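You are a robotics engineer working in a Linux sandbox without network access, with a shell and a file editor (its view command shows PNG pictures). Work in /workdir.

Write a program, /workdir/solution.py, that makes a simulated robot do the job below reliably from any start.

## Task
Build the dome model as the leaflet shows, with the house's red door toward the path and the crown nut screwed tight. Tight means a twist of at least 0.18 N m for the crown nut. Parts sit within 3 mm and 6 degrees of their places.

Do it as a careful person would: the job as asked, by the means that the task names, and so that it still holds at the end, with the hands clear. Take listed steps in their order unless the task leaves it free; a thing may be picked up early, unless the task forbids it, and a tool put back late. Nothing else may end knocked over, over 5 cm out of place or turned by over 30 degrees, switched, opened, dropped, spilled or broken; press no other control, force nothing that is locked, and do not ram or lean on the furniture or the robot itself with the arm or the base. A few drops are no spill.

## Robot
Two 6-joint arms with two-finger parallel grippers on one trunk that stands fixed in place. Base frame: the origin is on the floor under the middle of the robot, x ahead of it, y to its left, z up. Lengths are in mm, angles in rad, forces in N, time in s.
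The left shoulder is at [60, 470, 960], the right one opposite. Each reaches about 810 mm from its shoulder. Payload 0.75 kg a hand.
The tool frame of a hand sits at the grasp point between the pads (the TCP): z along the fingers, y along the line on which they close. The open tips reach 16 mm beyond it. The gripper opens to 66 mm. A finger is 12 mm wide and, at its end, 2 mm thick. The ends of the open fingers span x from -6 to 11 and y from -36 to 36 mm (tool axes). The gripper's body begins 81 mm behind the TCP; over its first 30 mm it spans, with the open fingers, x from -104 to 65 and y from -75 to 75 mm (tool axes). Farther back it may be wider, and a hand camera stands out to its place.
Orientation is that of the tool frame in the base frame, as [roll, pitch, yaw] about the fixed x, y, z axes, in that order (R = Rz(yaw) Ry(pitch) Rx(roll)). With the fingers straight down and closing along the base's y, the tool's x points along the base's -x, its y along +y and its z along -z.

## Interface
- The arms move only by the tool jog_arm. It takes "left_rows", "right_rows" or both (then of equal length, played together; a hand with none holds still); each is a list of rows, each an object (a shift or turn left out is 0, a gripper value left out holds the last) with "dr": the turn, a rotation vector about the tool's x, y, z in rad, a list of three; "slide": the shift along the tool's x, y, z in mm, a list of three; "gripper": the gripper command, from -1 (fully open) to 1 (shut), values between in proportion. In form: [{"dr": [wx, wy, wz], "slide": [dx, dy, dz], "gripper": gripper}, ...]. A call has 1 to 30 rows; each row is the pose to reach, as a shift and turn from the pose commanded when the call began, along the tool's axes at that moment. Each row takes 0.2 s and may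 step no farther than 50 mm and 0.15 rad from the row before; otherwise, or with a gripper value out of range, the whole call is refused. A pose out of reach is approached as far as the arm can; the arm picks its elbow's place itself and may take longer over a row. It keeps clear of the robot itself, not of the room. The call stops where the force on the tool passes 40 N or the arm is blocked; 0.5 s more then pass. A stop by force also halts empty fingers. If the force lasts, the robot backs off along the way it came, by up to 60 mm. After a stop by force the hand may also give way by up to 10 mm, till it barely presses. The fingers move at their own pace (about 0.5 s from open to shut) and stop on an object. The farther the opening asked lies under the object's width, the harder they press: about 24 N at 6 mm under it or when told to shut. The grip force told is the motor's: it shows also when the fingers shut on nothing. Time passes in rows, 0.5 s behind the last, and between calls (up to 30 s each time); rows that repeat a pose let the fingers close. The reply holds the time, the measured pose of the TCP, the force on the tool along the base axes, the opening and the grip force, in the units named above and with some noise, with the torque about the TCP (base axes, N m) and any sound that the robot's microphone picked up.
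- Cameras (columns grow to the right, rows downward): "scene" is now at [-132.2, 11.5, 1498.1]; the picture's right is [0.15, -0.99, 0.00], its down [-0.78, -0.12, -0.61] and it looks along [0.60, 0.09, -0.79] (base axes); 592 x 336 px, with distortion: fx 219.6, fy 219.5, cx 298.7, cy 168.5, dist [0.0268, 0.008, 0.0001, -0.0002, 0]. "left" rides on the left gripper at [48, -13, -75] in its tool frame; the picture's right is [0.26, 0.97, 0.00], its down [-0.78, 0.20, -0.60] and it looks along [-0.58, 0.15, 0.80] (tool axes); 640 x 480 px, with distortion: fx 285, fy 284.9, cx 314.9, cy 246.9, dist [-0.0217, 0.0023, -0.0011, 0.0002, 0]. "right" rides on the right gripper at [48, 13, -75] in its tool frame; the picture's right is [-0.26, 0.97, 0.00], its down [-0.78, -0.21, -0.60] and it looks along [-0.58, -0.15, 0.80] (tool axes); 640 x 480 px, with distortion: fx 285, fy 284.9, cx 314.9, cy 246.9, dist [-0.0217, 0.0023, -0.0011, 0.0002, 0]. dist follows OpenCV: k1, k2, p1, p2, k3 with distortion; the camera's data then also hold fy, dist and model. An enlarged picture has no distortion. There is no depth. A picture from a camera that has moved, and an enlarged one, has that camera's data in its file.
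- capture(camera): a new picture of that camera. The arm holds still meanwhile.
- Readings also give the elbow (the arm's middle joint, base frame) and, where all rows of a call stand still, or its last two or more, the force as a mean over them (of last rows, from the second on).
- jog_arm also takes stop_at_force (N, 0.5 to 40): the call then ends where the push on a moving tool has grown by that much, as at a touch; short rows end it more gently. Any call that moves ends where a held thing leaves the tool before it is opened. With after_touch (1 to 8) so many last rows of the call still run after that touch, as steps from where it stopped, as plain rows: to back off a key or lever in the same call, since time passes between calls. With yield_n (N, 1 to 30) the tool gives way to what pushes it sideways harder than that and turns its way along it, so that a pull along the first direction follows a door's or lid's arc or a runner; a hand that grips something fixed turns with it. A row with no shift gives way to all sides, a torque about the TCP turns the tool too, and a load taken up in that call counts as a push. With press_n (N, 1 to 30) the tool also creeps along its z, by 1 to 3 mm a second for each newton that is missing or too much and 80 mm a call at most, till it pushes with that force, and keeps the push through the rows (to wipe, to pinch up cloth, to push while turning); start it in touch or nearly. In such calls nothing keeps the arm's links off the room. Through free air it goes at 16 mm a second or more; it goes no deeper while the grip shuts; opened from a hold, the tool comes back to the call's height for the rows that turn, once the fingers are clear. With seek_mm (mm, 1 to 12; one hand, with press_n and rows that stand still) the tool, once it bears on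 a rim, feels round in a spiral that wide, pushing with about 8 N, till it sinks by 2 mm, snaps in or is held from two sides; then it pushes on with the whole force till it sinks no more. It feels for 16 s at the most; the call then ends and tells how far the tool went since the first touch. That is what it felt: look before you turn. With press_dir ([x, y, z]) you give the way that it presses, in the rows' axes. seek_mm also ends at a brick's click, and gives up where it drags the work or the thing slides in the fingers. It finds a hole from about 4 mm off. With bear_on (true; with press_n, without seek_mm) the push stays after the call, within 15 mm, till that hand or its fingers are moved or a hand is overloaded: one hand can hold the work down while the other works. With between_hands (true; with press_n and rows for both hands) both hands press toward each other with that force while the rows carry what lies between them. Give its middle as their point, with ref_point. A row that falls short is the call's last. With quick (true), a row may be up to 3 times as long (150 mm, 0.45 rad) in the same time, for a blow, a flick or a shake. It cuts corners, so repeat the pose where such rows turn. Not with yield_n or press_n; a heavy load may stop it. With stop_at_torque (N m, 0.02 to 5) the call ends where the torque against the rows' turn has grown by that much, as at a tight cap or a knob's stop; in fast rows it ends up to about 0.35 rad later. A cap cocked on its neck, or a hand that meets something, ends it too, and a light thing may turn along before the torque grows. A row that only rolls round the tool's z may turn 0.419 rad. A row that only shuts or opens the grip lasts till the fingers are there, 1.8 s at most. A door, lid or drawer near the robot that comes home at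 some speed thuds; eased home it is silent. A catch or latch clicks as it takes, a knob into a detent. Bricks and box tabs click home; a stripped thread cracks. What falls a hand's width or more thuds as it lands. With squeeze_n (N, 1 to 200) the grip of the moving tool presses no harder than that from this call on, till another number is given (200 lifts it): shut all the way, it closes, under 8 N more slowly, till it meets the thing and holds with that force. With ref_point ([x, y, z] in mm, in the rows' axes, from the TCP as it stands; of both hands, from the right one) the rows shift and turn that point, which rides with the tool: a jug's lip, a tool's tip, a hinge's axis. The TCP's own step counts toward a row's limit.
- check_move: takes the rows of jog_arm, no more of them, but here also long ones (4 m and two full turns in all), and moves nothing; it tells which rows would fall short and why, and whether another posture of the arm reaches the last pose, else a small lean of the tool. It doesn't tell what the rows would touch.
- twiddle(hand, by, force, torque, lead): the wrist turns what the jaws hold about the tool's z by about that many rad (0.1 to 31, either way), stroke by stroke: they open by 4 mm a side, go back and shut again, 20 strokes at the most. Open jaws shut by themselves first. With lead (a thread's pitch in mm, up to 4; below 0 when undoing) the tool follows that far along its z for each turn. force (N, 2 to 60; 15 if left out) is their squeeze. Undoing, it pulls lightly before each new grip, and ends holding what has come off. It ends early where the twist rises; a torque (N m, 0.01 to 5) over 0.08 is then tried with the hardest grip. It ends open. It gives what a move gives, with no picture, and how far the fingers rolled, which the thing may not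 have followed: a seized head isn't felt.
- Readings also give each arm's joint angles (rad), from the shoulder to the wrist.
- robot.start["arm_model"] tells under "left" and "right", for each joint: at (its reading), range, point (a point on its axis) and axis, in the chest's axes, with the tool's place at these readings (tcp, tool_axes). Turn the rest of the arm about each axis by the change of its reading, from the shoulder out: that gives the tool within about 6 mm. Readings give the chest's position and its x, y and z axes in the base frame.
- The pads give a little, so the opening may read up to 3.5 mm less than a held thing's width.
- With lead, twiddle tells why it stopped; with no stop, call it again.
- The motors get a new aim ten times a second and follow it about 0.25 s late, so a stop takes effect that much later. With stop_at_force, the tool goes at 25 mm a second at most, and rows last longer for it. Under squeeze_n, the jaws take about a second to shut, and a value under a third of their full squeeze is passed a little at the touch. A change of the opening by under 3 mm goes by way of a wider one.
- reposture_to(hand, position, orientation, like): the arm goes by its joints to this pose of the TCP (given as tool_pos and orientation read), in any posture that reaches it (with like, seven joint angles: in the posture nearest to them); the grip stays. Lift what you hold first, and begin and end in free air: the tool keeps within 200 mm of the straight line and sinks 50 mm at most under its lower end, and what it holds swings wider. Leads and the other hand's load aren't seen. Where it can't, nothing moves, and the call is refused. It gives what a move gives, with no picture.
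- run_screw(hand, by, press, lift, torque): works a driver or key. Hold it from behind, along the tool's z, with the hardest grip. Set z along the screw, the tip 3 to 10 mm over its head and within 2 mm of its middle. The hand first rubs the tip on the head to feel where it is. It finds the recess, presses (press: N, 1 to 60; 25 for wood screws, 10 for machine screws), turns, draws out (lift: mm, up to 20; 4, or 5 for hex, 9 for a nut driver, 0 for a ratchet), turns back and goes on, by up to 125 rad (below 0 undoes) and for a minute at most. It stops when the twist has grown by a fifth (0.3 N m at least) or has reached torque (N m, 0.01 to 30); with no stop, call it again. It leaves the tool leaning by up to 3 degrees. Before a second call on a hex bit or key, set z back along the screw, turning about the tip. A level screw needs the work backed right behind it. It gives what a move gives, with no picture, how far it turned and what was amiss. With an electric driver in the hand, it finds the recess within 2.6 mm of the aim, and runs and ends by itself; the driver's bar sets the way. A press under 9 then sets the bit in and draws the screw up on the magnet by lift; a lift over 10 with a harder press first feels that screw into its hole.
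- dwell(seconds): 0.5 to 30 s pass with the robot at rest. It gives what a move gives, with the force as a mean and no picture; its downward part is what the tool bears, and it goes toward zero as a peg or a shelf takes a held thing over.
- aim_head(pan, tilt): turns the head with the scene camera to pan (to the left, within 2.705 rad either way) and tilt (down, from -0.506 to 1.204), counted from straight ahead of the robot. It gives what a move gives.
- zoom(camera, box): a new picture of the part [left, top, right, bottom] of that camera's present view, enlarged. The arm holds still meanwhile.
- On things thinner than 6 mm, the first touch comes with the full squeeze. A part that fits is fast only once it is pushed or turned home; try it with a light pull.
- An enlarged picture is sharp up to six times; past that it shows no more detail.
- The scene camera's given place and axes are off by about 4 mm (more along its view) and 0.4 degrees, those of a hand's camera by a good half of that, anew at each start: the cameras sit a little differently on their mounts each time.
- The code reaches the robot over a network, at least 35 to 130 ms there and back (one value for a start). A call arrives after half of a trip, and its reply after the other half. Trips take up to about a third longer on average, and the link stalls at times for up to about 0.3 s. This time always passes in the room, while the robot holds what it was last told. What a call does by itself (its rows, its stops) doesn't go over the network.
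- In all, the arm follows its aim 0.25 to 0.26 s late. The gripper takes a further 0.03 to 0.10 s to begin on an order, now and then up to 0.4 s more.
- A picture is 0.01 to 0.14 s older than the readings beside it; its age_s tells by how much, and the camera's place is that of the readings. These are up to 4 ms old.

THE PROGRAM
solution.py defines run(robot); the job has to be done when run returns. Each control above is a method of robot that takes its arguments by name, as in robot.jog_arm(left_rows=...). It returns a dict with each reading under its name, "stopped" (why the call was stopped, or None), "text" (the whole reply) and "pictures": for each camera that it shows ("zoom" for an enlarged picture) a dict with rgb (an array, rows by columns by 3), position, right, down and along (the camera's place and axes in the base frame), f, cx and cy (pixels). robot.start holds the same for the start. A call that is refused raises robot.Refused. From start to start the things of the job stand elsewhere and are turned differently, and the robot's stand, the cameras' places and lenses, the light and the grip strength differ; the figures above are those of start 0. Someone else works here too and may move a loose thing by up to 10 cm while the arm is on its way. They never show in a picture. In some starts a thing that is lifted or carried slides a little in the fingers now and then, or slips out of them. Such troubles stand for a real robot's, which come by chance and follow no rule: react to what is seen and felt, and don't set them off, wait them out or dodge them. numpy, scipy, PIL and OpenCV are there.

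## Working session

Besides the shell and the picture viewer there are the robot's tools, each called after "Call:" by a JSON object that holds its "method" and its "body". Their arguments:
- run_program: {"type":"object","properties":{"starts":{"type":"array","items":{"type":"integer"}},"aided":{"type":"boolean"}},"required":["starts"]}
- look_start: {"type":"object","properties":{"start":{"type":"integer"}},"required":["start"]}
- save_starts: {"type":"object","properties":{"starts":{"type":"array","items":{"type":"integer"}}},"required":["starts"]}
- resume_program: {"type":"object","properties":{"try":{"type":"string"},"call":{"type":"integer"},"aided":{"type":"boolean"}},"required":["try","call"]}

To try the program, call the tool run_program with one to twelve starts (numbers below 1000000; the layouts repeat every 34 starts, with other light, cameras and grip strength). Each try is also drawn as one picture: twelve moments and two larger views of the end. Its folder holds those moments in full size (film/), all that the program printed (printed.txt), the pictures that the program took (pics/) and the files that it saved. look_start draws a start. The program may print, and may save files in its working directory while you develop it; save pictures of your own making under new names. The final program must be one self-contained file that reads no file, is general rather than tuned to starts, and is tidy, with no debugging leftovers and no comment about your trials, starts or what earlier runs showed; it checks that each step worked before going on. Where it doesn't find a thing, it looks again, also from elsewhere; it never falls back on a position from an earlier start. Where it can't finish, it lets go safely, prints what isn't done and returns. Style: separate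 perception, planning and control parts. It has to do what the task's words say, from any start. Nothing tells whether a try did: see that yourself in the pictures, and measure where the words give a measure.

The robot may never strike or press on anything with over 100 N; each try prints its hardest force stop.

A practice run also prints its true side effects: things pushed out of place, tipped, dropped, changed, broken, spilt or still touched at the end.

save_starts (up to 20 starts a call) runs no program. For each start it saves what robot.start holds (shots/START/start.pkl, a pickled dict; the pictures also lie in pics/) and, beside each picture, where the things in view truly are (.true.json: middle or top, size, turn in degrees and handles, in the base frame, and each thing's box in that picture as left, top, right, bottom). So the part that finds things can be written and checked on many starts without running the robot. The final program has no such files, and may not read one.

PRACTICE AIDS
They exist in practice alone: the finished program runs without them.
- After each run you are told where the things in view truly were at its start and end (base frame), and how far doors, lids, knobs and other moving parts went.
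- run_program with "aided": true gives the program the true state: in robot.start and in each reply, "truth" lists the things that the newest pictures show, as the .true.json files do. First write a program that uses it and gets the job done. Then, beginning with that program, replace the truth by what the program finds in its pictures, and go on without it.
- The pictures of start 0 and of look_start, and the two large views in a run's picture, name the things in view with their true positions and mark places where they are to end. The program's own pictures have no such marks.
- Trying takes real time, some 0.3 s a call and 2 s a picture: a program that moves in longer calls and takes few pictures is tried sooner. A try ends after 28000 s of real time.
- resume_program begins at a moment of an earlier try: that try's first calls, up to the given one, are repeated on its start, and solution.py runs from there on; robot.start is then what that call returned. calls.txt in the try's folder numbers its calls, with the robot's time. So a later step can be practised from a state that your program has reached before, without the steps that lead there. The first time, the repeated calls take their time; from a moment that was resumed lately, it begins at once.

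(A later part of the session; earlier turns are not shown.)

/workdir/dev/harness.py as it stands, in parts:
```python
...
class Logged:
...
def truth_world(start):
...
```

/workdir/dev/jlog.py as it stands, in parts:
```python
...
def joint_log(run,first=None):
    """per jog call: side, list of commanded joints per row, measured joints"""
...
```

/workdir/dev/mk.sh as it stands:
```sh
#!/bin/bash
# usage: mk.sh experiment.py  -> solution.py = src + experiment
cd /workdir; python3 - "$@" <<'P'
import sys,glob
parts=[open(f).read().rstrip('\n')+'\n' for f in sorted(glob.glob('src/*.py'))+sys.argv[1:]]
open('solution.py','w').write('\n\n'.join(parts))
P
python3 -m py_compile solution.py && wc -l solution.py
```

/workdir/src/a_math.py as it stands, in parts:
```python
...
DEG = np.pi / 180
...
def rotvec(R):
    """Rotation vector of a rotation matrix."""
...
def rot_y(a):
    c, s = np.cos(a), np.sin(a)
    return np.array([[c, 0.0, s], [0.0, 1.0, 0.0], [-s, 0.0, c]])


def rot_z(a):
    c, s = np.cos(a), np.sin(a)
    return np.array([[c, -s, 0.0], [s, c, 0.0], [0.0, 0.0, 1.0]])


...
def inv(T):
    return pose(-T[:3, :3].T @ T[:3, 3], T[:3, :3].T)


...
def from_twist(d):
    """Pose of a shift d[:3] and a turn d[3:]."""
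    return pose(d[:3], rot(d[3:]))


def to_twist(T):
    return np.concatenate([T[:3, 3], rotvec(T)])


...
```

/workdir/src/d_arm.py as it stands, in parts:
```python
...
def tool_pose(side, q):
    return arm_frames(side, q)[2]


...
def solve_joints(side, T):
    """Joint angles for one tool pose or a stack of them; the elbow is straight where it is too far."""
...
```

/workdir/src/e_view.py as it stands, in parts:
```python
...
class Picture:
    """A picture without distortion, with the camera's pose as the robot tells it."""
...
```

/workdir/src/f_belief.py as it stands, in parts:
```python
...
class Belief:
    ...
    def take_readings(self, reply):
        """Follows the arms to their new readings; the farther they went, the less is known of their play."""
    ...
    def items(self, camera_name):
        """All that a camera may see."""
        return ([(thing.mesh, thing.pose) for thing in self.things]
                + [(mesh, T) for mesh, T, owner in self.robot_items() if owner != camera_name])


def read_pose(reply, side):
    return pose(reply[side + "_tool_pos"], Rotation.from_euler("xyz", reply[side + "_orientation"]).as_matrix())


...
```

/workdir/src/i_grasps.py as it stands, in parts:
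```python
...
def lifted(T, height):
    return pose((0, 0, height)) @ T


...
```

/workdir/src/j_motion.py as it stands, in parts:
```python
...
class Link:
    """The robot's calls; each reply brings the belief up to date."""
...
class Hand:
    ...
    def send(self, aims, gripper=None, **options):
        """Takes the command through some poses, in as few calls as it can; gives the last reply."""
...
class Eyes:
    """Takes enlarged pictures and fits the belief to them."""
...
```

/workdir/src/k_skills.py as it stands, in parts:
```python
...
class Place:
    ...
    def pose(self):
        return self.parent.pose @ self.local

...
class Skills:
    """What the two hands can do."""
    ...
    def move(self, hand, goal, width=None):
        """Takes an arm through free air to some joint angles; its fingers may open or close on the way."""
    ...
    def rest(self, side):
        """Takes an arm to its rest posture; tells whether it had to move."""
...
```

```bash
cd /workdir && cut -c1-150 runs/017_start8/printed.txt | head -112
```

```text
A 12.3 err [ 0.51  1.77 -8.19] [-6.92 17.02  0.28] q [ 2.16 12.84  1.58 -1.86  3.94  0.3 ]
A 13.9 err [ 0.31  1.97 -8.19] [-6.92 17.02  0.28] q [ 2.07 12.02  2.85 -1.16  3.62 -0.51]
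A 15.5 err [ 0.61  1.27 -5.29] [-5.19 14.02  0.97] q [ 2.09  9.14 -1.91 -8.89  6.58  9.  ]
A 17.1 err [ 0.91  0.87 -4.39] [-6.17 14.02 -1.11] q [  1.64   9.5   -5.8  -11.1   10.42   9.4 ]
A 18.7 err [ 0.31  1.07 -5.39] [-4.01 14.02  0.96] q [  1.77   9.    -1.32 -10.04   5.55   9.73]
A 20.3 err [ 0.41  1.57 -5.89] [-7.36 14.02 -1.11] q [ 1.16  9.33  0.02 -1.09  6.81 -1.38]
B 21.9 err [ 0.51  1.27 -5.29] [-8.17 12.02 -1.11] q [ 0.33  9.13 -0.83  3.67  7.26 -6.1 ]
B 23.5 err [ 0.31  0.87 -5.09] [-4.01 12.02  0.97] q [ 1.27  8.67 -0.86 -5.68  4.27  5.35]
B 25.1 err [-0.49  1.37 -6.69] [-4.57 15.03  2.35] q [ 0.51  9.03  2.93 -3.57  3.75  3.36]
B 26.6 err [ 0.21  1.37 -5.59] [-5.01 14.02  0.97] q [ 1.56  8.59  0.05 -6.71  5.56  6.31]
B 28.3 err [ 0.21  1.47 -5.49] [-7.17 14.02 -1.12] q [ 0.72  8.6  -0.34 -2.22  7.81 -0.41]
B 29.9 err [-0.29  0.47 -5.49] [-1.56 12.03  2.35] q [ 0.65  8.67  0.62 -7.35  1.64  7.52]
C0+1 30.6 err [-0.29  0.47 -5.69] [-5.56 12.03  2.33] q [-1.19  9.67 -0.19  2.66  5.22 -3.01]
C0+1 31.4 err [-0.29  0.57 -5.99] [-8.56 12.04  2.32] q [ -2.43  10.4   -0.2   10.86   7.34 -11.58]
C0+1 32.2 err [-0.79 -0.13 -6.79] [-1.4  12.07  4.32] q [-1.13 11.04  1.81 -0.57 -0.48  1.39]
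C0+1 33.0 err [-0.89 -0.03 -6.99] [-4.4  12.08  4.31] q [-2.56 11.43  1.93  7.87  1.85 -7.51]
C0+1 33.8 err [-0.89  0.07 -7.19] [-7.4  12.08  4.29] q [ -3.81  11.99   1.79  16.03   4.15 -16.01]
C0+1 34.6 err [-1.29 -0.03 -7.59] [-10.45  14.01  -0.64] q [ -5.93  12.94   0.75  21.35   8.69 -27.29]
C0+1 35.4 err [-1.89  0.27 -9.79] [-2.41 17.12  4.08] q [-2.62 13.6   6.36  4.02 -1.43 -5.34]
C0+1 36.2 err [-1.99  0.37 -9.89] [-5.85 19.09  2.61] q [ -4.06  14.24   4.66   8.16   3.89 -11.42]
C0-1 37.0 err [ -2.09   0.47 -10.09] [-2.85 19.09  2.64] q [-2.71 13.64  6.36  1.49  0.32 -4.5 ]
C0-1 37.8 err [ -2.09   0.47 -10.19] [ 0.15 19.08  2.67] q [-1.31 13.3   7.29 -5.79 -2.85  3.1 ]
C0-1 38.6 err [ -1.49   1.57 -10.19] [-2.05 18.93 -4.26] q [ 0.47 12.15  9.11 -2.97 -2.93 -5.44]
C0-1 39.4 err [ -1.49   1.77 -10.29] [-1.05 18.94 -4.21] q [ 1.23 11.67 10.22 -5.15 -4.52 -3.04]
C0-1 40.2 err [ 0.11  2.27 -9.39] [-3.17 14.   -1.26] q [ 3.54 11.52  9.7   4.   -7.18 -6.93]
C0-1 41.0 err [  0.01   4.07 -10.49] [-8.45 19.02 -0.52] q [ 4.09 10.61 12.52  6.58 -1.75 -8.7 ]
C0-1 41.8 err [ -0.49   3.67 -10.49] [-6.01 21.03  0.9 ] q [ 3.86 10.58 11.51 -2.71 -1.04  1.32]
C0-1 42.5 err [ -0.79   3.27 -10.49] [-2.45 21.02 -0.48] q [ 4.34 10.33 11.9  -9.73 -3.92  6.67]
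C1+1 43.3 err [ -0.89   3.67 -10.79] [-2.58 19.03  2.33] q [ 4.47  9.33 15.62 -2.45 -7.54  2.28]
C1+1 44.1 err [ -1.29   3.47 -10.69] [-4.45 16.02 -0.47] q [  2.24   8.71  17.8   11.14  -8.59 -14.94]
C1+1 44.9 err [ -1.29   3.37 -10.69] [-6.63 13.02 -0.47] q [  0.77   8.77  19.29  24.14  -9.78 -28.25]
C1+1 45.7 err [ -1.69   4.27 -10.69] [-13.78  19.02   2.41] q [ -1.33   8.37  16.76  24.88   2.91 -26.86]
C1+1 46.5 err [ -3.59   2.87 -10.79] [-1.84 23.03  7.28] q [-1.15  6.99 17.14 -4.68 -1.69  5.55]
C1+1 47.3 err [ -3.69   2.77 -10.79] [-1.86 22.03  7.28] q [-1.59  6.85 17.89 -1.75 -2.72  2.44]
C1+1 48.1 err [ -3.59   2.77 -10.69] [-1.87 19.03  7.27] q [-1.71  6.28 19.95  5.   -6.17 -4.11]
C1+1 49.0 err [ -3.49   2.77 -10.59] [-2.7  16.03  4.42] q [ -2.2    5.85  21.8   13.42  -8.87 -15.28]
C1-1 49.8 err [ -3.39   2.87 -10.49] [-5.28 19.02  5.88] q [ -2.74   6.73  18.53  11.29  -2.57 -11.8 ]
C1-1 50.6 err [ -3.29   2.77 -10.39] [-2.86 22.02  7.29] q [-1.28  7.16 15.93 -2.25 -0.79  3.47]
C1-1 51.4 err [-2.79  2.17 -9.89] [-1.19 21.03  3.7 ] q [-0.53  8.23 12.93 -6.94 -1.39  5.12]
C1-1 52.2 err [-2.69  2.07 -9.89] [-1.19 24.03  3.7 ] q [ -0.17   9.23   9.83 -14.98   2.42  13.18]
C1-1 53.0 err [-2.69  2.07 -9.89] [-1.18 27.03  3.7 ] q [  0.14   9.8    7.36 -22.83   6.04  21.  ]
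C1-1 53.8 err [-0.79  1.97 -8.19] [-8.05 18.02  3.07] q [-0.46 10.46  4.73  3.    6.12 -3.35]
C1-1 54.6 err [-0.79  1.97 -8.29] [-8.05 21.02  3.09] q [-0.15 11.16  2.44 -4.77  9.44  4.35]
C1-1 55.4 err [-0.89  1.97 -8.39] [-8.04 24.02  3.1 ] q [ -0.03  11.68   0.42 -12.32  12.76  11.7 ]
C2+1 56.3 err [-0.89  2.07 -8.49] [-8.01 24.03  0.1 ] q [  0.11  11.59   0.93 -11.97  12.33   8.39]
C2+1 57.1 err [-0.99  1.97 -8.59] [-7.97 24.04 -2.9 ] q [ -0.23  11.79   0.99 -11.21  12.28   4.4 ]
C2+1 57.9 err [ 0.21  2.27 -7.79] [-11.03  19.01   1.83] q [ 0.54 11.69  0.87  2.08 10.66 -2.51]
C2+1 58.7 err [ 0.21  2.27 -7.99] [-10.57  19.01   0.23] q [ 0.74 11.9   1.3   1.95  9.72 -4.  ]
C2+1 59.5 err [ 0.11  2.27 -8.09] [-10.54  19.03  -2.77] q [ 0.54 11.87  1.73  2.7   9.5  -7.91]
C2+1 60.3 err [-0.09  1.97 -8.39] [-10.35  19.01  -3.67] q [ -0.22  12.61   1.71   4.43   9.16 -11.09]
C2+1 61.1 err [-0.29  1.77 -8.49] [-9.4  18.89  1.03] q [-0.52 12.68  2.06  4.15  8.25 -6.44]
C2+1 61.9 err [-0.49  1.57 -8.59] [-8.62 20.76  3.69] q [-0.71 13.16  0.71 -1.2   9.91  1.21]
C2-1 62.7 err [-0.69  1.47 -8.39] [-5.92 18.74  7.31] q [-0.17 11.88  2.96 -2.08  5.5   5.81]
C2-1 63.5 err [-1.39  1.07 -9.39] [-2.38 16.79  8.83] q [-0.64 12.04  7.44  1.49 -1.97  2.72]
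C2-1 64.2 err [-1.69  1.07 -9.69] [-1.74 18.87  7.66] q [-0.69 12.21  7.17 -3.61 -0.85  6.25]
C2-1 65.0 err [-1.79  1.17 -9.79] [-1.77 18.87 10.66] q [-0.73 11.95  7.95 -2.87 -1.25  8.42]
C2-1 65.8 err [ -2.09   2.07 -10.79] [-3.57 23.95  8.14] q [-0.28 12.03  8.87 -8.02  2.55 10.73]
C2-1 66.6 err [ -1.89   2.07 -10.59] [-5.07 24.01  4.82] q [-0.53 12.35  7.59 -6.56  4.49  6.09]
C2-1 67.4 err [ -1.89   2.07 -10.69] [-5.11 24.    7.82] q [-0.53 12.5   7.74 -6.18  4.24  8.67]
C2-1 68.2 err [ -1.99   2.17 -10.69] [-5.15 23.99 10.81] q [-0.57 12.09  8.37 -5.83  4.08 11.27]
D(0, 0, -1) 69.0 err [-1.49  1.77 -8.89] [-2.56 19.02  9.35] q [ 0.49  9.94  7.61 -6.91  0.58 12.2 ]
D(0, 0, -1) 69.9 err [-1.19  1.67 -7.69] [-3.15 17.03  5.84] q [ 0.45  8.74  6.06 -5.98  1.85  8.42]
D(0, 0, -1) 70.7 err [-0.89  1.77 -6.69] [-4.75 15.03  2.36] q [ 0.25  7.53  5.25 -1.97  3.32  1.52]
D(0, 0, -1) 71.5 err [-0.79  1.47 -5.59] [-2.75 14.03  2.35] q [ 0.82  6.28  3.61 -8.53  3.26  8.61]
D(0, 0, -1) 72.3 err [-1.29  2.07 -5.69] [-6.64 13.02 -0.41] q [-1.15  4.71  6.96  5.3   4.91 -8.71]
D(0, 0, -1) 73.1 err [-1.09  1.97 -4.59] [-5.64 10.02 -0.41] q [-0.77  2.99  7.11  6.5   3.21 -9.2 ]
D(0, 0, -1) 73.9 err [-0.99  1.77 -3.79] [-5.64 10.02 -0.41] q [-0.87  2.47  4.94  2.72  5.45 -5.17]
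D(0, 0, -1) 74.7 err [-0.99  1.57 -5.39] [-6.19 14.02  0.98] q [-1.    6.13  3.12 -1.21  7.17 -0.65]
D(0, 0, -1) 75.5 err [-0.79  0.97 -4.39] [-4.75 10.03  2.37] q [-1.25  5.46  2.57  2.45  4.51 -2.56]
D(0, 0, -1) 76.3 err [-0.29  0.87 -4.29] [-5.01 10.02  0.98] q [-0.55  6.48  0.6   0.55  5.08 -1.48]
D(0, 0, 1) 77.1 err [-0.29  0.97 -5.59] [-5.01 10.02  0.98] q [-0.4   8.19  2.82  6.26  1.85 -7.56]
D(0, 0, 1) 77.8 err [-0.79  0.87 -7.09] [-3.3  12.03  3.75] q [-0.53  9.82  4.86  4.83 -0.92 -4.35]
D(0, 0, 1) 78.6 err [-1.19  0.87 -8.49] [-3.14 13.03  5.84] q [-1.13 11.34  7.22  9.08 -3.16 -7.47]
D(0, 0, 1) 79.4 err [-1.19  0.97 -9.89] [-3.15 17.03  5.84] q [-0.57 13.85  6.42  2.99 -2.11 -1.79]
D(0, 0, 1) 80.2 err [ -1.69   1.87 -11.29] [-5.16 21.02  5.87] q [-0.73 14.    9.3   3.5  -0.28 -3.02]
D(0, 0, 1) 81.0 err [ -1.89   2.07 -12.49] [-5.17 23.02  5.88] q [-0.61 15.28 10.74  3.38 -1.17 -3.42]
D(0, 0, 1) 81.8 err [ -1.99   2.27 -13.69] [-5.17 24.02  5.88] q [-0.41 16.56 12.71  5.77 -3.24 -6.19]
D(0, 0, 1) 82.6 err [ -2.29   2.57 -15.09] [-4.75 28.02  7.3 ] q [ 0.06 18.   13.59  0.11 -2.89  0.3 ]
D(0, 0, 1) 83.4 err [ -2.49   2.37 -16.09] [-6.03 28.01  8.03] q [-1.22 19.77 14.6   7.87 -3.6  -7.67]
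D(0, 0, 1) 84.2 err [ -2.79   2.97 -17.59] [-6.62 33.    9.49] q [-0.68 21.02 15.63  2.15 -1.83 -1.04]
D(0.66, 0.75, 0) 85.0 err [ -3.45   2.12 -17.39] [-5.19 32.99 10.89] q [-2.55 21.28 14.5   0.96 -1.15  0.4 ]
D(0.66, 0.75, 0) 85.8 err [ -3.31   1.77 -17.09] [-7.19 32.98 10.92] q [-3.72 22.23 11.91  4.1   2.2  -2.92]
D(0.66, 0.75, 0) 86.6 err [ -2.97   1.92 -17.19] [-7.2  34.98 10.94] q [-2.66 23.   10.06 -2.1   4.02  3.86]
D(0.66, 0.75, 0) 87.4 err [ -2.83   1.67 -16.89] [-8.62 32.99  9.52] q [-3.62 23.26  9.6   5.19  4.23 -4.88]
D(0.66, 0.75, 0) 88.2 err [ -2.29   1.82 -16.79] [-8.62 32.99  9.52] q [-2.38 23.72  8.52  2.97  4.14 -1.78]
D(0.66, 0.75, 0) 89.0 err [ -2.65   1.17 -16.59] [-6.61 31.    9.47] q [-3.32 23.56  9.09  4.75  1.45 -4.14]
D(0.66, 0.75, 0) 89.8 err [ -3.21   0.52 -16.49] [-8.62 32.99  9.52] q [-6.09 24.61  6.06  6.13  7.3  -6.89]
D(0.66, 0.75, 0) 90.6 err [ -2.47   0.87 -16.29] [-7.34 33.    8.79] q [-3.58 24.6   5.32 -0.38  5.83  0.4 ]
D(0.66, 0.75, 0) 91.4 err [ -1.63   1.02 -15.99] [-7.33 31.    8.78] q [-1.97 24.95  4.73  0.87  3.81  0.46]
D(0.66, 0.75, 0) 92.2 err [ -1.79   0.87 -15.99] [-7.33 31.    8.78] q [-2.52 25.    4.66  1.77  4.1  -0.71]
D(-0.66, -0.75, 0) 93.0 err [ -1.13   1.72 -15.89] [-7.33 31.    8.78] q [ 0.03 24.11  5.65 -1.7   2.77  4.24]
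D(-0.66, -0.75, 0) 93.8 err [ -0.37   2.57 -15.79] [-7.62 29.02  4.52] q [ 2.46 23.07  7.91  0.43 -0.73 -0.58]
D(-0.66, -0.75, 0) 94.5 err [  0.39   3.32 -15.59] [-6.34 29.02  3.79] q [ 5.64 22.2   8.49 -6.9  -2.92  7.75]
D(-0.66, -0.75, 0) 95.3 err [ -0.85   2.37 -15.39] [-7.33 28.02  3.8 ] q [ 1.31 21.8   8.87  2.55 -0.87 -4.1 ]
D(-0.66, -0.75, 0) 96.1 err [ -0.19   3.02 -15.19] [-7.33 28.02  3.8 ] q [ 3.55 21.19  9.06 -1.12 -1.63  0.91]
D(-0.66, -0.75, 0) 96.9 err [ -1.03   2.57 -14.99] [-6.62 28.02  4.5 ] q [ 1.61 20.27  9.71 -0.34 -0.97 -0.46]
D(-0.66, -0.75, 0) 97.7 err [ -0.87   2.92 -14.99] [-6.62 28.02  4.5 ] q [ 2.44 19.74 10.52 -1.18 -1.63  0.79]
D(-0.66, -0.75, 0) 98.5 err [ -0.81   3.27 -14.89] [-8.05 28.02  3.11] q [ 2.43 19.13 11.08  1.25 -0.6  -2.92]
D(-0.66, -0.75, 0) 99.3 err [ -0.85   3.52 -14.79] [-5.62 28.02  4.49] q [ 3.84 17.89 12.61 -4.73 -3.26  4.9 ]
D(-0.66, -0.75, 0) 100.1 err [ -0.79   3.57 -14.59] [-5.62 28.02  4.49] q [ 4.03 17.56 12.36 -5.83 -2.9   6.13]
D(0.75, -0.66, 0) 100.9 err [ -1.64   4.03 -14.49] [-6.18 28.02  5.91] q [ 2.79 14.9  16.03 -1.78 -2.71  2.72]
D(0.75, -0.66, 0) 101.7 err [ -1.99   4.49 -13.79] [-6.18 26.02  5.9 ] q [ 2.59 11.77 19.26  2.22 -4.11 -1.14]
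D(0.75, -0.66, 0) 102.5 err [ -1.94   3.65 -11.49] [-5.16 21.02  5.87] q [ 1.4   9.27 17.13  4.77 -3.95 -3.33]
D(0.75, -0.66, 0) 103.3 err [-2.29  3.61 -9.79] [-3.16 21.03  5.85] q [ 1.59  5.86 16.03 -5.07 -1.68  6.85]
D(0.75, -0.66, 0) 104.1 err [-2.44  3.17 -8.09] [-3.16 19.03  5.85] q [ 0.45  3.75 13.99 -5.38  0.9   7.24]
D(0.75, -0.66, 0) 104.9 err [-2.59  3.13 -8.69] [-4.6  19.03  4.46] q [-0.54  4.67 14.77  0.69  0.96 -0.81]
D(0.75, -0.66, 0) 105.7 err [-3.24  3.59 -8.59] [-4.59 17.03  4.46] q [-1.31  1.89 19.75  8.01 -1.92 -8.54]
D(0.75, -0.66, 0) 106.5 err [-3.19  3.15 -7.99] [-1.72 19.03  7.24] q [-0.35  1.98 16.31 -6.17 -0.12  8.7 ]
D(0.75, -0.66, 0) 107.3 err [-3.04  2.71 -7.79] [-3.16 19.03  5.85] q [-1.34  3.22 13.62 -4.04  2.57  4.95]
D(0.75, -0.66, 0) 108.1 err [-3.09  2.27 -8.59] [-3.16 19.03  5.85] q [-2.07  5.27 13.36 -0.85  1.42  1.14]
D(-0.75, 0.66, 0) 108.9 err [-2.24  1.51 -8.49] [-2.6  19.03  4.44] q [-1.31  8.36  8.2  -5.48  2.4   4.96]
D(-0.75, 0.66, 0) 109.7 err [-1.49  0.85 -8.49] [-4.6  19.03  4.46] q [-1.75 11.64  3.13 -3.54  5.48  3.26]
```

```bash
cd /workdir/dev && cat > quant.py <<'E'
from jlog import *
L=[x for x in joint_log('017_start8') if x[1]=='left'][2:]
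aims=np.array([tool_pose('left',x[2][-1]) for x in L]); qm=np.array([x[3] for x in L])
def rough(qc):
    d=qm-qc; dd=np.diff(d,axis=0)[12:108]; return 1e3*dd.std(0)
def rough_ori(A):
    M=np.array([tool_pose('left',q) for q in qm]); e=np.array([rotvec(inv(a)@m) for a,m in zip(A,M)]); return 1e3*np.diff(e,axis=0)[12:60].std(0)
print('none',rough(solve_joints('left',aims)),rough_ori(aims))
R=Rotation.from_matrix(aims[:,:3,:3])
for rep in('xyz','XYZ','zyx','rotvec','quat','matrix'):
  for s in (0.005,0.01,0.02,0.5*DEG,1*DEG,0.25*DEG):
    if rep=='rotvec': Q=Rotation.from_rotvec(np.round(R.as_rotvec()/s)*s)
    elif rep=='quat': Q=Rotation.from_quat(np.round(R.as_quat()/s)*s)
    elif rep=='matrix': Q=Rotation.from_matrix(np.round(R.as_matrix()/s)*s)
    else: Q=Rotation.from_euler(rep,np.round(R.as_euler(rep)/s)*s)
    A=aims.copy(); A[:,:3,:3]=Q.as_matrix(); print(rep,round(s,4),rough(solve_joints('left',A)),rough_ori(A))
E
python3 quant.py
```

```text
none [1.256 1.163 1.921 7.325 3.084 8.096] [3.378 2.853 2.628]
xyz 0.005 [ 1.4    1.198  2.076  9.56   3.239 10.157] [3.963 3.374 2.612]
xyz 0.01 [ 1.838  1.288  2.442 10.999  4.743 12.267] [5.508 3.585 3.134]
xyz 0.02 [ 2.524  1.612  4.028 17.152  7.775 19.107] [7.859 6.546 4.449]
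xyz 0.0087 [ 1.775  1.329  2.629 10.258  4.958 11.454] [4.978 4.063 3.055]
xyz 0.0175 [ 2.497  1.589  3.618 16.916  6.958 18.238] [7.517 5.847 3.898]
xyz 0.0044 [1.371 1.175 2.007 8.096 3.56  9.227] [4.004 2.99  2.809]
XYZ 0.005 [1.322 1.205 2.407 8.289 4.078 8.957] [3.777 3.544 3.391]
XYZ 0.01 [ 1.745  1.241  2.4   11.65   4.176 12.471] [5.013 3.875 4.937]
XYZ 0.02 [ 2.237  1.418  3.328 15.927  4.763 17.554] [5.771 4.847 7.44 ]
XYZ 0.0087 [ 1.594  1.253  2.557 12.012  4.09  13.283] [4.123 4.818 3.849]
XYZ 0.0175 [ 1.701  1.33   2.817 11.884  5.05  12.929] [5.306 4.43  7.008]
XYZ 0.0044 [1.269 1.206 2.356 8.114 3.729 8.946] [3.58  3.304 3.629]
zyx 0.005 [1.322 1.205 2.407 8.289 4.078 8.957] [3.777 3.544 3.391]
zyx 0.01 [ 1.745  1.241  2.4   11.65   4.176 12.471] [5.013 3.875 4.937]
zyx 0.02 [ 2.237  1.418  3.328 15.927  4.763 17.554] [5.771 4.847 7.44 ]
zyx 0.0087 [ 1.594  1.253  2.557 12.012  4.09  13.283] [4.123 4.818 3.849]
zyx 0.0175 [ 1.701  1.33   2.817 11.884  5.05  12.929] [5.306 4.43  7.008]
zyx 0.0044 [1.269 1.206 2.356 8.114 3.729 8.946] [3.58  3.304 3.629]
rotvec 0.005 [ 1.459  1.212  2.264  9.495  3.733 10.386] [4.105 3.546 3.343]
rotvec 0.01 [ 1.635  1.292  2.611 10.59   4.214 11.631] [4.187 4.126 4.252]
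rotvec 0.02 [ 1.693  1.279  2.813 12.021  4.576 13.104] [4.806 4.346 4.496]
rotvec 0.0087 [ 1.663  1.242  2.476 10.355  4.449 11.509] [4.552 3.993 3.423]
rotvec 0.0175 [ 1.96   1.391  3.534 15.016  5.873 16.009] [5.907 5.717 6.118]
rotvec 0.0044 [1.353 1.218 2.201 8.28  3.797 9.109] [3.902 3.372 2.902]
quat 0.005 [ 1.933  1.29   2.393 12.336  4.497 12.75 ] [5.621 3.953 3.124]
quat 0.01 [ 2.139  1.367  3.491 16.119  6.021 18.319] [5.824 6.182 6.919]
quat 0.02 [ 2.811  1.733  4.897 19.474  8.908 18.606] [8.437 7.616 4.305]
quat 0.0087 [ 2.281  1.522  3.171 12.242  6.594 14.579] [6.985 4.226 7.113]
quat 0.0175 [ 2.083  1.391  4.977 22.997  6.383 23.019] [4.508 9.033 3.084]
quat 0.0044 [ 1.667  1.264  2.47   9.933  4.49  11.022] [4.778 3.646 3.475]
matrix 0.005 [1.277 1.184 2.045 8.395 3.29  8.942] [3.596 3.288 2.77 ]
matrix 0.01 [1.487 1.205 2.293 9.558 3.745 9.941] [4.007 3.603 3.488]
matrix 0.02 [ 1.726  1.278  2.651 10.691  4.276 10.825] [3.9   4.222 3.683]
matrix 0.0087 [1.368 1.187 2.116 8.821 3.159 9.353] [3.754 3.126 2.76 ]
matrix 0.0175 [ 1.765  1.358  3.097 12.042  5.352 13.074] [4.875 4.906 4.735]
matrix 0.0044 [1.349 1.191 2.011 7.719 3.56  8.58 ] [3.715 3.148 2.685]
```

```bash
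cd /workdir/dev && python3 - <<'E'
from jlog import *
np.set_printoptions(precision=1,suppress=True,linewidth=200,formatter={'float':lambda x:f'{x:6.1f}'})
L=[x for x in joint_log('017_start8') if x[1]=='left'][2:]
aims=np.array([tool_pose('left',x[2][-1]) for x in L]); qm=np.array([x[3] for x in L]); qc=np.array([x[2][-1] for x in L])
print(np.round(qm[0]*1000), Rotation.from_matrix(aims[0,:3,:3]).as_euler('xyz')*1000, aims[0,:3,3])
for k in list(range(11,60)):
    r=L[k][4]; r0=L[k-1][4]
    print(k,'cmd rpy',1e3*Rotation.from_matrix(aims[k,:3,:3]).as_euler('xyz'),'dmeas rpy',1e3*(np.array(r['left_orientation'])-r0['left_orientation']),'dp',np.array(r['left_tool_pos'])-r0['left_tool_pos'],'dq',1e3*(qm[k]-qm[k-1]),'dt %.1f'%(r['clock']-r0['clock']))
E
```

```text
[-918.0  300.0 1731.0  598.0  405.0 -783.0] [-3135.9  813.0 2537.5] [ 428.7   58.2  964.4]
11 cmd rpy [-3135.9  813.0 2537.5] dmeas rpy [   1.0    2.0   -5.0] dp [  -0.5   -1.0    0.0] dq [  -0.5    0.3    0.7   -2.8   -5.1    5.5] dt 1.6
12 cmd rpy [-3132.9  813.0 2537.5] dmeas rpy [  -1.0    0.0    0.0] dp [   0.0    0.0   -0.2] dq [  -0.5    0.5    0.0    3.1    0.5   -3.2] dt 0.7
13 cmd rpy [-3129.9  813.0 2537.5] dmeas rpy [   0.0    0.0    0.0] dp [   0.0    0.1   -0.3] dq [   0.1    0.2    0.8    1.1   -0.9   -1.2] dt 0.8
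14 cmd rpy [-3126.9  813.0 2537.5] dmeas rpy [   8.0    0.0   -3.0] dp [  -0.5   -0.7   -0.8] dq [   2.7    0.1    2.8  -18.6  -10.8   20.5] dt 0.8
15 cmd rpy [-3123.9  813.0 2537.5] dmeas rpy [   0.0    0.0    0.0] dp [  -0.1    0.1   -0.2] dq [  -0.0   -0.1    0.9    1.1   -0.7   -1.2] dt 0.8
16 cmd rpy [-3120.9  813.0 2537.5] dmeas rpy [   0.0    0.0    0.0] dp [   0.0    0.1   -0.2] dq [   0.1    0.1    0.7    0.7   -0.7   -0.7] dt 0.8
17 cmd rpy [-3117.9  813.0 2537.5] dmeas rpy [   5.0   -2.0    7.0] dp [  -0.4   -0.1   -0.4] dq [  -0.7    0.5   -0.2   -2.2    1.6   -3.4] dt 0.8
18 cmd rpy [-3114.9  813.0 2537.5] dmeas rpy [   6.0   -3.0   -7.0] dp [  -0.6    0.3   -2.2] dq [   4.7    0.2    6.4  -25.0  -13.0   30.0] dt 0.8
19 cmd rpy [-3111.9  813.0 2537.5] dmeas rpy [   1.0   -2.0    2.0] dp [  -0.1    0.1   -0.1] dq [  -0.0    0.2   -0.9   -3.7    2.4    2.1] dt 0.8
20 cmd rpy [-3114.9  813.0 2537.5] dmeas rpy [   0.0    0.0    0.0] dp [  -0.1    0.1   -0.2] dq [  -0.0   -0.1    0.9    1.1   -0.7   -1.2] dt 0.8
21 cmd rpy [-3117.9  813.0 2537.5] dmeas rpy [   0.0    0.0    0.0] dp [   0.0    0.0   -0.1] dq [   0.0    0.1    0.1    0.4   -0.3   -0.4] dt 0.8
22 cmd rpy [-3120.9  813.0 2537.5] dmeas rpy [   2.0    0.0   10.0] dp [   0.6    1.1    0.0] dq [   0.4   -0.7    1.0   10.4    2.9  -16.4] dt 0.8
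23 cmd rpy [-3123.9  813.0 2537.5] dmeas rpy [  -2.0    0.0    0.0] dp [   0.0    0.2   -0.1] dq [  -0.6    0.0    0.3    5.2    1.4   -5.4] dt 0.8
24 cmd rpy [-3126.9  813.0 2537.5] dmeas rpy [  -8.0    5.0   -4.0] dp [   1.6    0.5    0.9] dq [   0.9    0.4   -1.3   16.5    0.3  -11.5] dt 0.8
25 cmd rpy [-3129.9  813.0 2537.5] dmeas rpy [  -9.0   -5.0   -1.0] dp [  -0.1    1.8   -1.1] dq [  -0.8   -0.4    2.0    9.8    8.4   -9.3] dt 0.8
26 cmd rpy [-3132.9  813.0 2537.5] dmeas rpy [  -2.0   -2.0   -2.0] dp [  -0.5   -0.4    0.0] dq [  -1.6    0.5   -1.8   -2.2    3.7    2.6] dt 0.8
27 cmd rpy [-3135.9  813.0 2537.5] dmeas rpy [   2.0    0.0    2.0] dp [  -0.3   -0.4    0.0] dq [  -0.9    0.3   -0.4   -0.1    0.2   -1.9] dt 0.7
28 cmd rpy [-3136.0  810.0 2537.4] dmeas rpy [  -3.0   -1.0   -4.0] dp [  -0.1    0.4   -0.3] dq [   0.4   -0.5    1.3   -1.0   -0.1    3.9] dt 0.8
29 cmd rpy [-3136.0  807.0 2537.4] dmeas rpy [   1.0    0.0    4.0] dp [  -0.4   -0.2    0.1] dq [  -1.9   -0.1   -0.3    5.5    2.5   -9.1] dt 0.8
30 cmd rpy [-3136.0  804.0 2537.4] dmeas rpy [6281.0    0.0    0.0] dp [   0.0   -0.1    0.0] dq [  -1.2    0.6   -1.0    5.0    2.4   -5.3] dt 0.8
31 cmd rpy [-3136.0  801.0 2537.4] dmeas rpy [ -10.0   -9.0   -4.0] dp [  -0.4    0.9    0.0] dq [  -1.8    0.2   -5.0   -7.1   16.3    9.2] dt 0.8
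32 cmd rpy [-3136.0  798.0 2537.3] dmeas rpy [   7.0   -7.0   -7.0] dp [  -1.9   -1.4   -0.1] dq [   0.5   -0.8   -2.1  -37.3   -1.0   40.1] dt 0.8
33 cmd rpy [-3136.0  795.0 2537.3] dmeas rpy [   0.0   -2.0    0.0] dp [  -0.1   -0.1    0.0] dq [  -0.1    0.4   -1.7   -4.6    2.6    4.4] dt 0.8
34 cmd rpy [-3136.1  792.0 2537.3] dmeas rpy [   0.0    0.0    0.0] dp [   0.1    0.0    0.1] dq [   0.2    0.0   -0.4   -0.7    0.2    0.9] dt 0.8
35 cmd rpy [-3136.1  789.0 2537.3] dmeas rpy [   2.0    0.0    4.0] dp [   0.1    0.0    0.1] dq [  -0.2    0.2   -0.6    1.1    1.0   -3.9] dt 0.9
36 cmd rpy [-3136.1  792.0 2537.3] dmeas rpy [  -4.0    0.0   -2.0] dp [   0.1    0.1    0.1] dq [  -0.9    0.3   -0.8    5.2    2.6   -3.8] dt 0.8
37 cmd rpy [-3136.0  795.0 2537.3] dmeas rpy [   1.0    0.0   -2.0] dp [   0.1   -0.1    0.1] dq [   1.1   -0.2   -0.1   -6.1   -1.9    7.9] dt 0.8
38 cmd rpy [-3136.0  798.0 2537.3] dmeas rpy [-6278.0    4.0    5.0] dp [   0.5   -0.6    0.5] dq [   0.4    0.5   -0.5    2.9   -4.3   -5.9] dt 0.8
39 cmd rpy [-3136.0  801.0 2537.4] dmeas rpy [   0.0    0.0    0.0] dp [   0.1   -0.1    0.0] dq [   0.0    0.4   -0.6   -0.3    0.2    0.4] dt 0.8
40 cmd rpy [-3136.0  804.0 2537.4] dmeas rpy [   0.0    0.0    0.0] dp [   0.0    0.0    0.0] dq [   0.0    0.0    0.0    0.0    0.0    0.0] dt 0.8
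41 cmd rpy [-3136.0  807.0 2537.4] dmeas rpy [6277.0   12.0    1.0] dp [   1.9   -0.1    1.7] dq [  -0.9    0.1   -0.2   33.8   -3.5  -32.3] dt 0.8
42 cmd rpy [-3136.0  810.0 2537.4] dmeas rpy [   0.0    0.0    0.0] dp [   0.0    0.0   -0.1] dq [   0.0    0.1    0.1    0.4   -0.2   -0.4] dt 0.8
43 cmd rpy [-3135.9  813.0 2537.5] dmeas rpy [   0.0    0.0    0.0] dp [  -0.1    0.0   -0.1] dq [  -0.2   -0.0    0.4    0.7   -0.2   -0.9] dt 0.8
44 cmd rpy [-3139.1  813.0 2533.1] dmeas rpy [   0.0    0.0    0.0] dp [   0.0    0.1   -0.1] dq [   0.1   -0.1    0.5    0.3   -0.4   -0.3] dt 0.9
45 cmd rpy [3140.9  813.0 2528.7] dmeas rpy [   0.0    0.0    0.0] dp [  -0.1   -0.1   -0.1] dq [  -0.3    0.2    0.1    0.8   -0.1   -1.0] dt 0.8
46 cmd rpy [3137.7  813.0 2524.4] dmeas rpy [ -11.0    5.0  -11.0] dp [   1.2    0.3    0.8] dq [   0.8   -0.1   -0.1   13.3   -1.6   -3.9] dt 0.8
47 cmd rpy [3134.6  813.0 2520.0] dmeas rpy [  -1.0    0.0   -2.0] dp [   0.0    0.0   -0.2] dq [   0.2    0.2    0.4   -0.1   -0.9    1.5] dt 0.8
48 cmd rpy [3131.4  813.0 2515.6] dmeas rpy [   0.0    0.0    0.0] dp [  -0.1    0.0   -0.1] dq [  -0.2   -0.0    0.4    0.7   -0.2   -0.9] dt 0.8
49 cmd rpy [3128.2  813.0 2511.3] dmeas rpy [  -2.0    0.0   -3.0] dp [  -0.2   -0.3   -0.3] dq [  -0.8    0.7   -0.0    1.7   -0.3   -0.2] dt 0.8
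50 cmd rpy [3125.1  812.9 2506.9] dmeas rpy [  -7.0    0.0  -11.0] dp [  -0.2   -0.2   -0.1] dq [  -0.3    0.1    0.3   -0.3   -0.9    7.7] dt 0.8
51 cmd rpy [3121.9  812.9 2502.5] dmeas rpy [  -5.0   -2.0   -8.0] dp [  -0.2   -0.2   -0.1] dq [  -0.2    0.5   -1.3   -5.4    1.7   10.6] dt 0.8
52 cmd rpy [3125.1  812.9 2506.9] dmeas rpy [   2.0    2.0   -1.0] dp [  -0.2   -0.1    0.2] dq [   0.5   -1.3    2.2   -0.9   -4.4    1.6] dt 0.8
53 cmd rpy [3128.2  813.0 2511.3] dmeas rpy [   5.0    2.0    2.0] dp [  -0.7   -0.4   -1.0] dq [  -0.5    0.2    4.5    3.6   -7.5   -6.1] dt 0.8
54 cmd rpy [3131.4  813.0 2515.6] dmeas rpy [   5.0   -2.0    6.0] dp [  -0.3    0.0   -0.3] dq [  -0.1    0.2   -0.3   -5.1    1.1    0.5] dt 0.7
55 cmd rpy [3134.6  813.0 2520.0] dmeas rpy [   0.0    0.0    0.0] dp [  -0.1    0.1   -0.1] dq [  -0.0   -0.3    0.8    0.7   -0.4   -0.8] dt 0.8
56 cmd rpy [3137.7  813.0 2524.4] dmeas rpy [   4.0   -5.0    8.0] dp [  -0.3    0.9   -1.0] dq [   0.5    0.1    0.9   -5.2    3.8   -0.7] dt 0.8
57 cmd rpy [3140.9  813.0 2528.7] dmeas rpy [   5.0    0.0    9.0] dp [   0.2    0.0    0.2] dq [  -0.2    0.3   -1.3    1.5    1.9   -7.6] dt 0.8
58 cmd rpy [-3139.1  813.0 2533.1] dmeas rpy [   0.0    0.0    0.0] dp [   0.0    0.0   -0.1] dq [   0.0    0.1    0.1    0.4   -0.2   -0.4] dt 0.8
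59 cmd rpy [-3135.9  813.0 2537.5] dmeas rpy [   0.0    0.0    0.0] dp [  -0.1    0.1    0.0] dq [  -0.0   -0.4    0.6    0.3   -0.2   -0.4] dt 0.8
```

```bash
cd /workdir && cat > ex/e4.py <<'E'
def run(robot):
    robot=Logged(robot)
    start=robot.start; B=truth_world(start); L=Link(robot,B,start); E=Eyes(L,{k:Picture(v) for k,v in start['pictures'].items()}); S=Skills(L,E)
    h=S.hands['left']; S.rest('right'); rng=np.random.default_rng(0)
    np.set_printoptions(formatter={'float':lambda x:f'{x:6.1f}'})
    def go(Ts,tag='',**o):
        rows=[{'slide':t[:3].tolist(),'dr':t[3:].tolist()} for t in (to_twist(inv(h.aim)@T) for T in Ts)]
        r=robot.jog_arm(left_rows=rows,**o); h.aim=Ts[-1]; show(r,tag)
    def show(r,tag):
        M=read_pose(r,'left'); B.take_readings(r); print(tag,r['clock'],'err',M[:3,3]-h.aim[:3,3],1e3*rotvec(inv(h.aim)@M),'q',1e3*(solve_joints('left',M)-solve_joints('left',h.aim)),flush=True)
    for T in (pose((430,60,960),rot_z(-0.6)@rot_y(-0.8)@np.diag([-1.,1,-1])),pose((400,100,930),rot_z(-0.9)@rot_y(-0.35)@np.diag([-1.,1,-1]))):
        S.move(h,solve_joints('left',T)); print('dq per 10mm down',1e3*(solve_joints('left',lifted(T,-10))-solve_joints('left',T)))
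        def pert(): return T@from_twist(rng.normal(size=6)*np.r_[1.5,1.5,1.5,[.007]*3])
        for k in range(7): go([lifted(T,z) for z in (40,40,40,30,20,12,6,0)],'P1')
        for k in range(8):
            P=pert(); go([lifted(P,z) for z in (40,40,40,30,20,12,6,0)],'P2')
        for k in range(6):
            P=pert(); go([lifted(P,z) for z in (40,40,40,20,0)],'P2b')
        for k in range(4):
            P=pert(); go([lifted(P,z) for z in (40,40,40,30,20,12,6,0)],'P3 ')
            go([lifted(P,z) for z in (-3,-6)],'  P3a'); go([lifted(P,z) for z in (-9,-12,-15)],'  P3b')
        for k in range(6):
            P=pert(); h.send([lifted(P,40)])
            r=robot.reposture_to(hand='left',position=P[:3,3].tolist(),orientation=Rotation.from_matrix(P[:3,:3]).as_euler('xyz').tolist()); h.aim=P; show(r,'P4')
    print(r['text'])
E
dev/mk.sh dev/harness.py ex/e4.py
```

```text
2093 solution.py
```

Call:
{"method": "run_program", "body": {"starts": [8]}}

```text
start 8: the program crashed; ended at 58 s after 29 calls; force stops 0; side effects: none; picture: runs/018_start8/film.png
truly, at the start (base frame, mm): plywood rib middle [495.0, 500.0, 818.0], turned 180.0 degrees; plywood rib middle [495.0, 463.0, 818.0], turned 180.0 degrees; plywood rib middle [495.0, 426.0, 818.0], turned 180.0 degrees; plywood rib middle [495.0, 389.0, 818.0], turned 180.0 degrees; plywood rib middle [495.0, 352.0, 818.0], turned 180.0 degrees; plywood rib middle [495.0, 315.0, 818.0], turned 180.0 degrees; model tree middle [403.0, 308.0, 770.0], turned -65.0 degrees; model tree middle [311.0, 322.0, 779.0], turned -115.0 degrees; dome mast middle [353.0, 566.0, 816.0], turned 150.0 degrees; model house middle [359.0, -291.0, 756.0], turned 33.0 degrees; house roof middle [333.0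, -127.0, 753.0], turned 17.0 degrees; pink hoop middle [555.0, -284.0, 746.0], turned 77.0 degrees; crown nut middle [525.0, -104.0, 748.0], turned 13.0 degrees; round turf base middle [420.0, 100.0, 761.0], turned -90.0 degrees; leaflet middle [744.0, 128.0, 873.0], turned -83.0 degrees
truly, at the end (base frame, mm): plywood rib middle [495.0, 500.0, 818.0], turned 180.0 degrees; plywood rib middle [495.0, 463.0, 818.0], turned 180.0 degrees; plywood rib middle [495.0, 426.0, 818.0], turned 180.0 degrees; plywood rib middle [495.0, 389.0, 818.0], turned 180.0 degrees; plywood rib middle [495.0, 352.0, 818.0], turned 180.0 degrees; plywood rib middle [495.0, 315.0, 818.0], turned 180.0 degrees; model tree middle [403.0, 308.0, 770.0], turned -65.0 degrees; model tree middle [311.0, 322.0, 779.0], turned -115.0 degrees; dome mast middle [353.0, 566.0, 816.0], turned 150.0 degrees; model house middle [359.0, -291.0, 756.0], turned 33.0 degrees; house roof middle [333.0, -127.0, 753.0], turned 17.0 degrees; pink hoop middle [555.0, -284.0, 746.0], turned 77.0 degrees; crown nut middle [525.0, -104.0, 748.0], turned 13.0 degrees; round turf base middle [420.0, 100.0, 761.0], turned -90.0 degrees; leaflet middle [744.0, 128.0, 873.0], turned -83.0 degrees
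2 32.7 err [  -0.2    1.3   -2.7] [  -4.5    9.8   -3.6] q [   0.5    3.1    0.0   -5.8    7.3    1.3]
P2 34.9 err [  -2.1    0.1   -2.8] [   0.0   10.7    1.4] q [  -2.8    2.0    1.7  -10.6    6.0    8.4]
P2 37.1 err [   2.0    1.9   -4.7] [  -4.3   13.2    0.4] q [   6.0    9.1   -3.4  -16.1    4.6   18.0]
P2 39.3 err [   0.3   -0.0   -4.4] [  -7.5    9.5   -0.7] q [  -1.8   10.1   -4.4    6.5    8.2   -9.2]
P2 41.5 err [  -0.9    0.0   -4.8] [   0.6   10.8    1.6] q [  -0.2    7.2    0.9   -9.5    0.8    8.5]
P2 43.7 err [   0.6    1.2   -4.4] [  -2.4    9.8   -4.7] q [   2.7    6.8    0.6   -6.4    1.1    1.4]
P2b 45.3 err [  -1.9   -0.7   -4.0] [  -1.7   13.0   -4.1] q [  -4.0    6.8   -2.4   -9.9    8.8    1.2]
P2b 46.9 err [  -1.4   -1.3   -4.5] [   1.8   10.3    0.8] q [  -2.7    8.4   -1.6   -9.4    1.7    6.1]
P2b 48.5 err [   1.1    1.6   -4.0] [  -7.3    8.7   -1.2] q [   1.9    6.9   -0.6    2.9    5.1   -4.0]
P2b 50.0 err [   1.1    0.3   -2.4] [  -5.2   12.6   -0.6] q [   1.5    8.0  -10.0  -17.8   13.2   17.1]
P2b 51.6 err [  -0.1   -0.1   -4.8] [  -6.2    8.6   -0.4] q [  -2.3    9.8   -1.8    8.4    5.2  -11.7]
P2b 53.2 err [  -2.5   -0.4   -4.9] [  -1.5    9.6    0.4] q [  -5.0    5.4    4.5    4.7    2.1   -9.7]
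P3  55.4 err [  -1.4   -1.6   -3.4] [   0.6   13.2    3.9] q [  -3.3    8.4   -7.5  -18.2   10.3   18.2]
  P3a 56.5 err [  -1.5   -1.5   -3.0] [   0.6   13.2    3.9] q [  -3.4    7.5   -7.6  -20.8   10.9   20.9]
  P3b 57.7 err [  -1.9   -0.9   -4.4] [   0.0   13.2    5.4] q [  -3.5    7.7   -2.7  -14.2    7.0   15.1]
Traceback (most recent call last):
  File "solution.py", line 2088, in run
    P=pert(); go([lifted(P,z) for z in (40,40,40,30,20,12,6,0)],'P3 ')
              ~~^^^^^^^^^^^^^^^^^^^^^^^^^^^^^^^^^^^^^^^^^^^^^^^^^^^^^^
  File "solution.py", line 2076, in go
    r=robot.jog_arm(left_rows=rows,**o); h.aim=Ts[-1]; show(r,tag)
  File "solution.py", line 2015, in f
    t=_time.time(); r=getattr(s.r,name)(**a); s.n+=1
                      ~~~~~~~~~~~~~~~~~^^^^^
Refused: row 1 steps farther than a row can; nothing moved
```

```bash
cd /workdir && cut -c1-150 runs/018_start8/printed.txt | head -84
```

```text
dq per 10mm down [   0.0   14.7   14.6   40.1  -23.9  -43.5]
P1 13.0 err [  -1.1   -0.6   -3.8] [   0.0   11.0    0.4] q [  -1.8    6.9   -2.4  -11.2    5.0    8.4]
P1 15.2 err [  -1.8    0.4   -4.0] [  -0.4   11.0   -1.0] q [  -1.9    3.7    3.3   -7.2    3.2    2.7]
P1 17.4 err [  -0.4    0.8   -2.9] [  -2.6   11.0   -1.0] q [   0.4    4.1   -1.4  -11.6    7.2    9.3]
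P1 19.5 err [   0.0    0.1   -3.0] [  -2.6   11.0   -1.0] q [   0.1    6.6   -4.8  -12.4    8.1   10.1]
P1 21.7 err [  -0.7    0.8   -4.0] [  -0.5   11.0    1.1] q [   0.8    4.8    1.7  -11.2    2.4   10.5]
P1 23.9 err [   0.5    1.7   -2.5] [  -4.0   11.0   -2.4] q [   2.8    3.3   -1.6  -13.4    7.9   11.4]
P1 26.1 err [  -0.3    0.5   -2.8] [  -2.6   11.0   -3.1] q [   0.2    4.8   -2.9  -12.3    7.9    7.9]
P2 28.3 err [  -0.2    1.3   -3.3] [  -5.9    9.8   -2.1] q [  -0.3    4.2    0.6   -0.3    7.2   -3.1]
P2 30.5 err [  -0.2    2.2   -2.8] [  -6.3   12.4   -4.7] q [   1.4    2.1    0.8   -9.6   10.0    4.4]
P2 32.7 err [  -0.2    1.3   -2.7] [  -4.5    9.8   -3.6] q [   0.5    3.1    0.0   -5.8    7.3    1.3]
P2 34.9 err [  -2.1    0.1   -2.8] [   0.0   10.7    1.4] q [  -2.8    2.0    1.7  -10.6    6.0    8.4]
P2 37.1 err [   2.0    1.9   -4.7] [  -4.3   13.2    0.4] q [   6.0    9.1   -3.4  -16.1    4.6   18.0]
P2 39.3 err [   0.3   -0.0   -4.4] [  -7.5    9.5   -0.7] q [  -1.8   10.1   -4.4    6.5    8.2   -9.2]
P2 41.5 err [  -0.9    0.0   -4.8] [   0.6   10.8    1.6] q [  -0.2    7.2    0.9   -9.5    0.8    8.5]
P2 43.7 err [   0.6    1.2   -4.4] [  -2.4    9.8   -4.7] q [   2.7    6.8    0.6   -6.4    1.1    1.4]
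P2b 45.3 err [  -1.9   -0.7   -4.0] [  -1.7   13.0   -4.1] q [  -4.0    6.8   -2.4   -9.9    8.8    1.2]
P2b 46.9 err [  -1.4   -1.3   -4.5] [   1.8   10.3    0.8] q [  -2.7    8.4   -1.6   -9.4    1.7    6.1]
P2b 48.5 err [   1.1    1.6   -4.0] [  -7.3    8.7   -1.2] q [   1.9    6.9   -0.6    2.9    5.1   -4.0]
P2b 50.0 err [   1.1    0.3   -2.4] [  -5.2   12.6   -0.6] q [   1.5    8.0  -10.0  -17.8   13.2   17.1]
P2b 51.6 err [  -0.1   -0.1   -4.8] [  -6.2    8.6   -0.4] q [  -2.3    9.8   -1.8    8.4    5.2  -11.7]
P2b 53.2 err [  -2.5   -0.4   -4.9] [  -1.5    9.6    0.4] q [  -5.0    5.4    4.5    4.7    2.1   -9.7]
P3  55.4 err [  -1.4   -1.6   -3.4] [   0.6   13.2    3.9] q [  -3.3    8.4   -7.5  -18.2   10.3   18.2]
  P3a 56.5 err [  -1.5   -1.5   -3.0] [   0.6   13.2    3.9] q [  -3.4    7.5   -7.6  -20.8   10.9   20.9]
  P3b 57.7 err [  -1.9   -0.9   -4.4] [   0.0   13.2    5.4] q [  -3.5    7.7   -2.7  -14.2    7.0   15.1]
Traceback (most recent call last):
  File "solution.py", line 2088, in run
    P=pert(); go([lifted(P,z) for z in (40,40,40,30,20,12,6,0)],'P3 ')
              ~~^^^^^^^^^^^^^^^^^^^^^^^^^^^^^^^^^^^^^^^^^^^^^^^^^^^^^^
  File "solution.py", line 2076, in go
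    r=robot.jog_arm(left_rows=rows,**o); h.aim=Ts[-1]; show(r,tag)
  File "solution.py", line 2015, in f
    t=_time.time(); r=getattr(s.r,name)(**a); s.n+=1
                      ~~~~~~~~~~~~~~~~~^^^^^
Refused: row 1 steps farther than a row can; nothing moved
```

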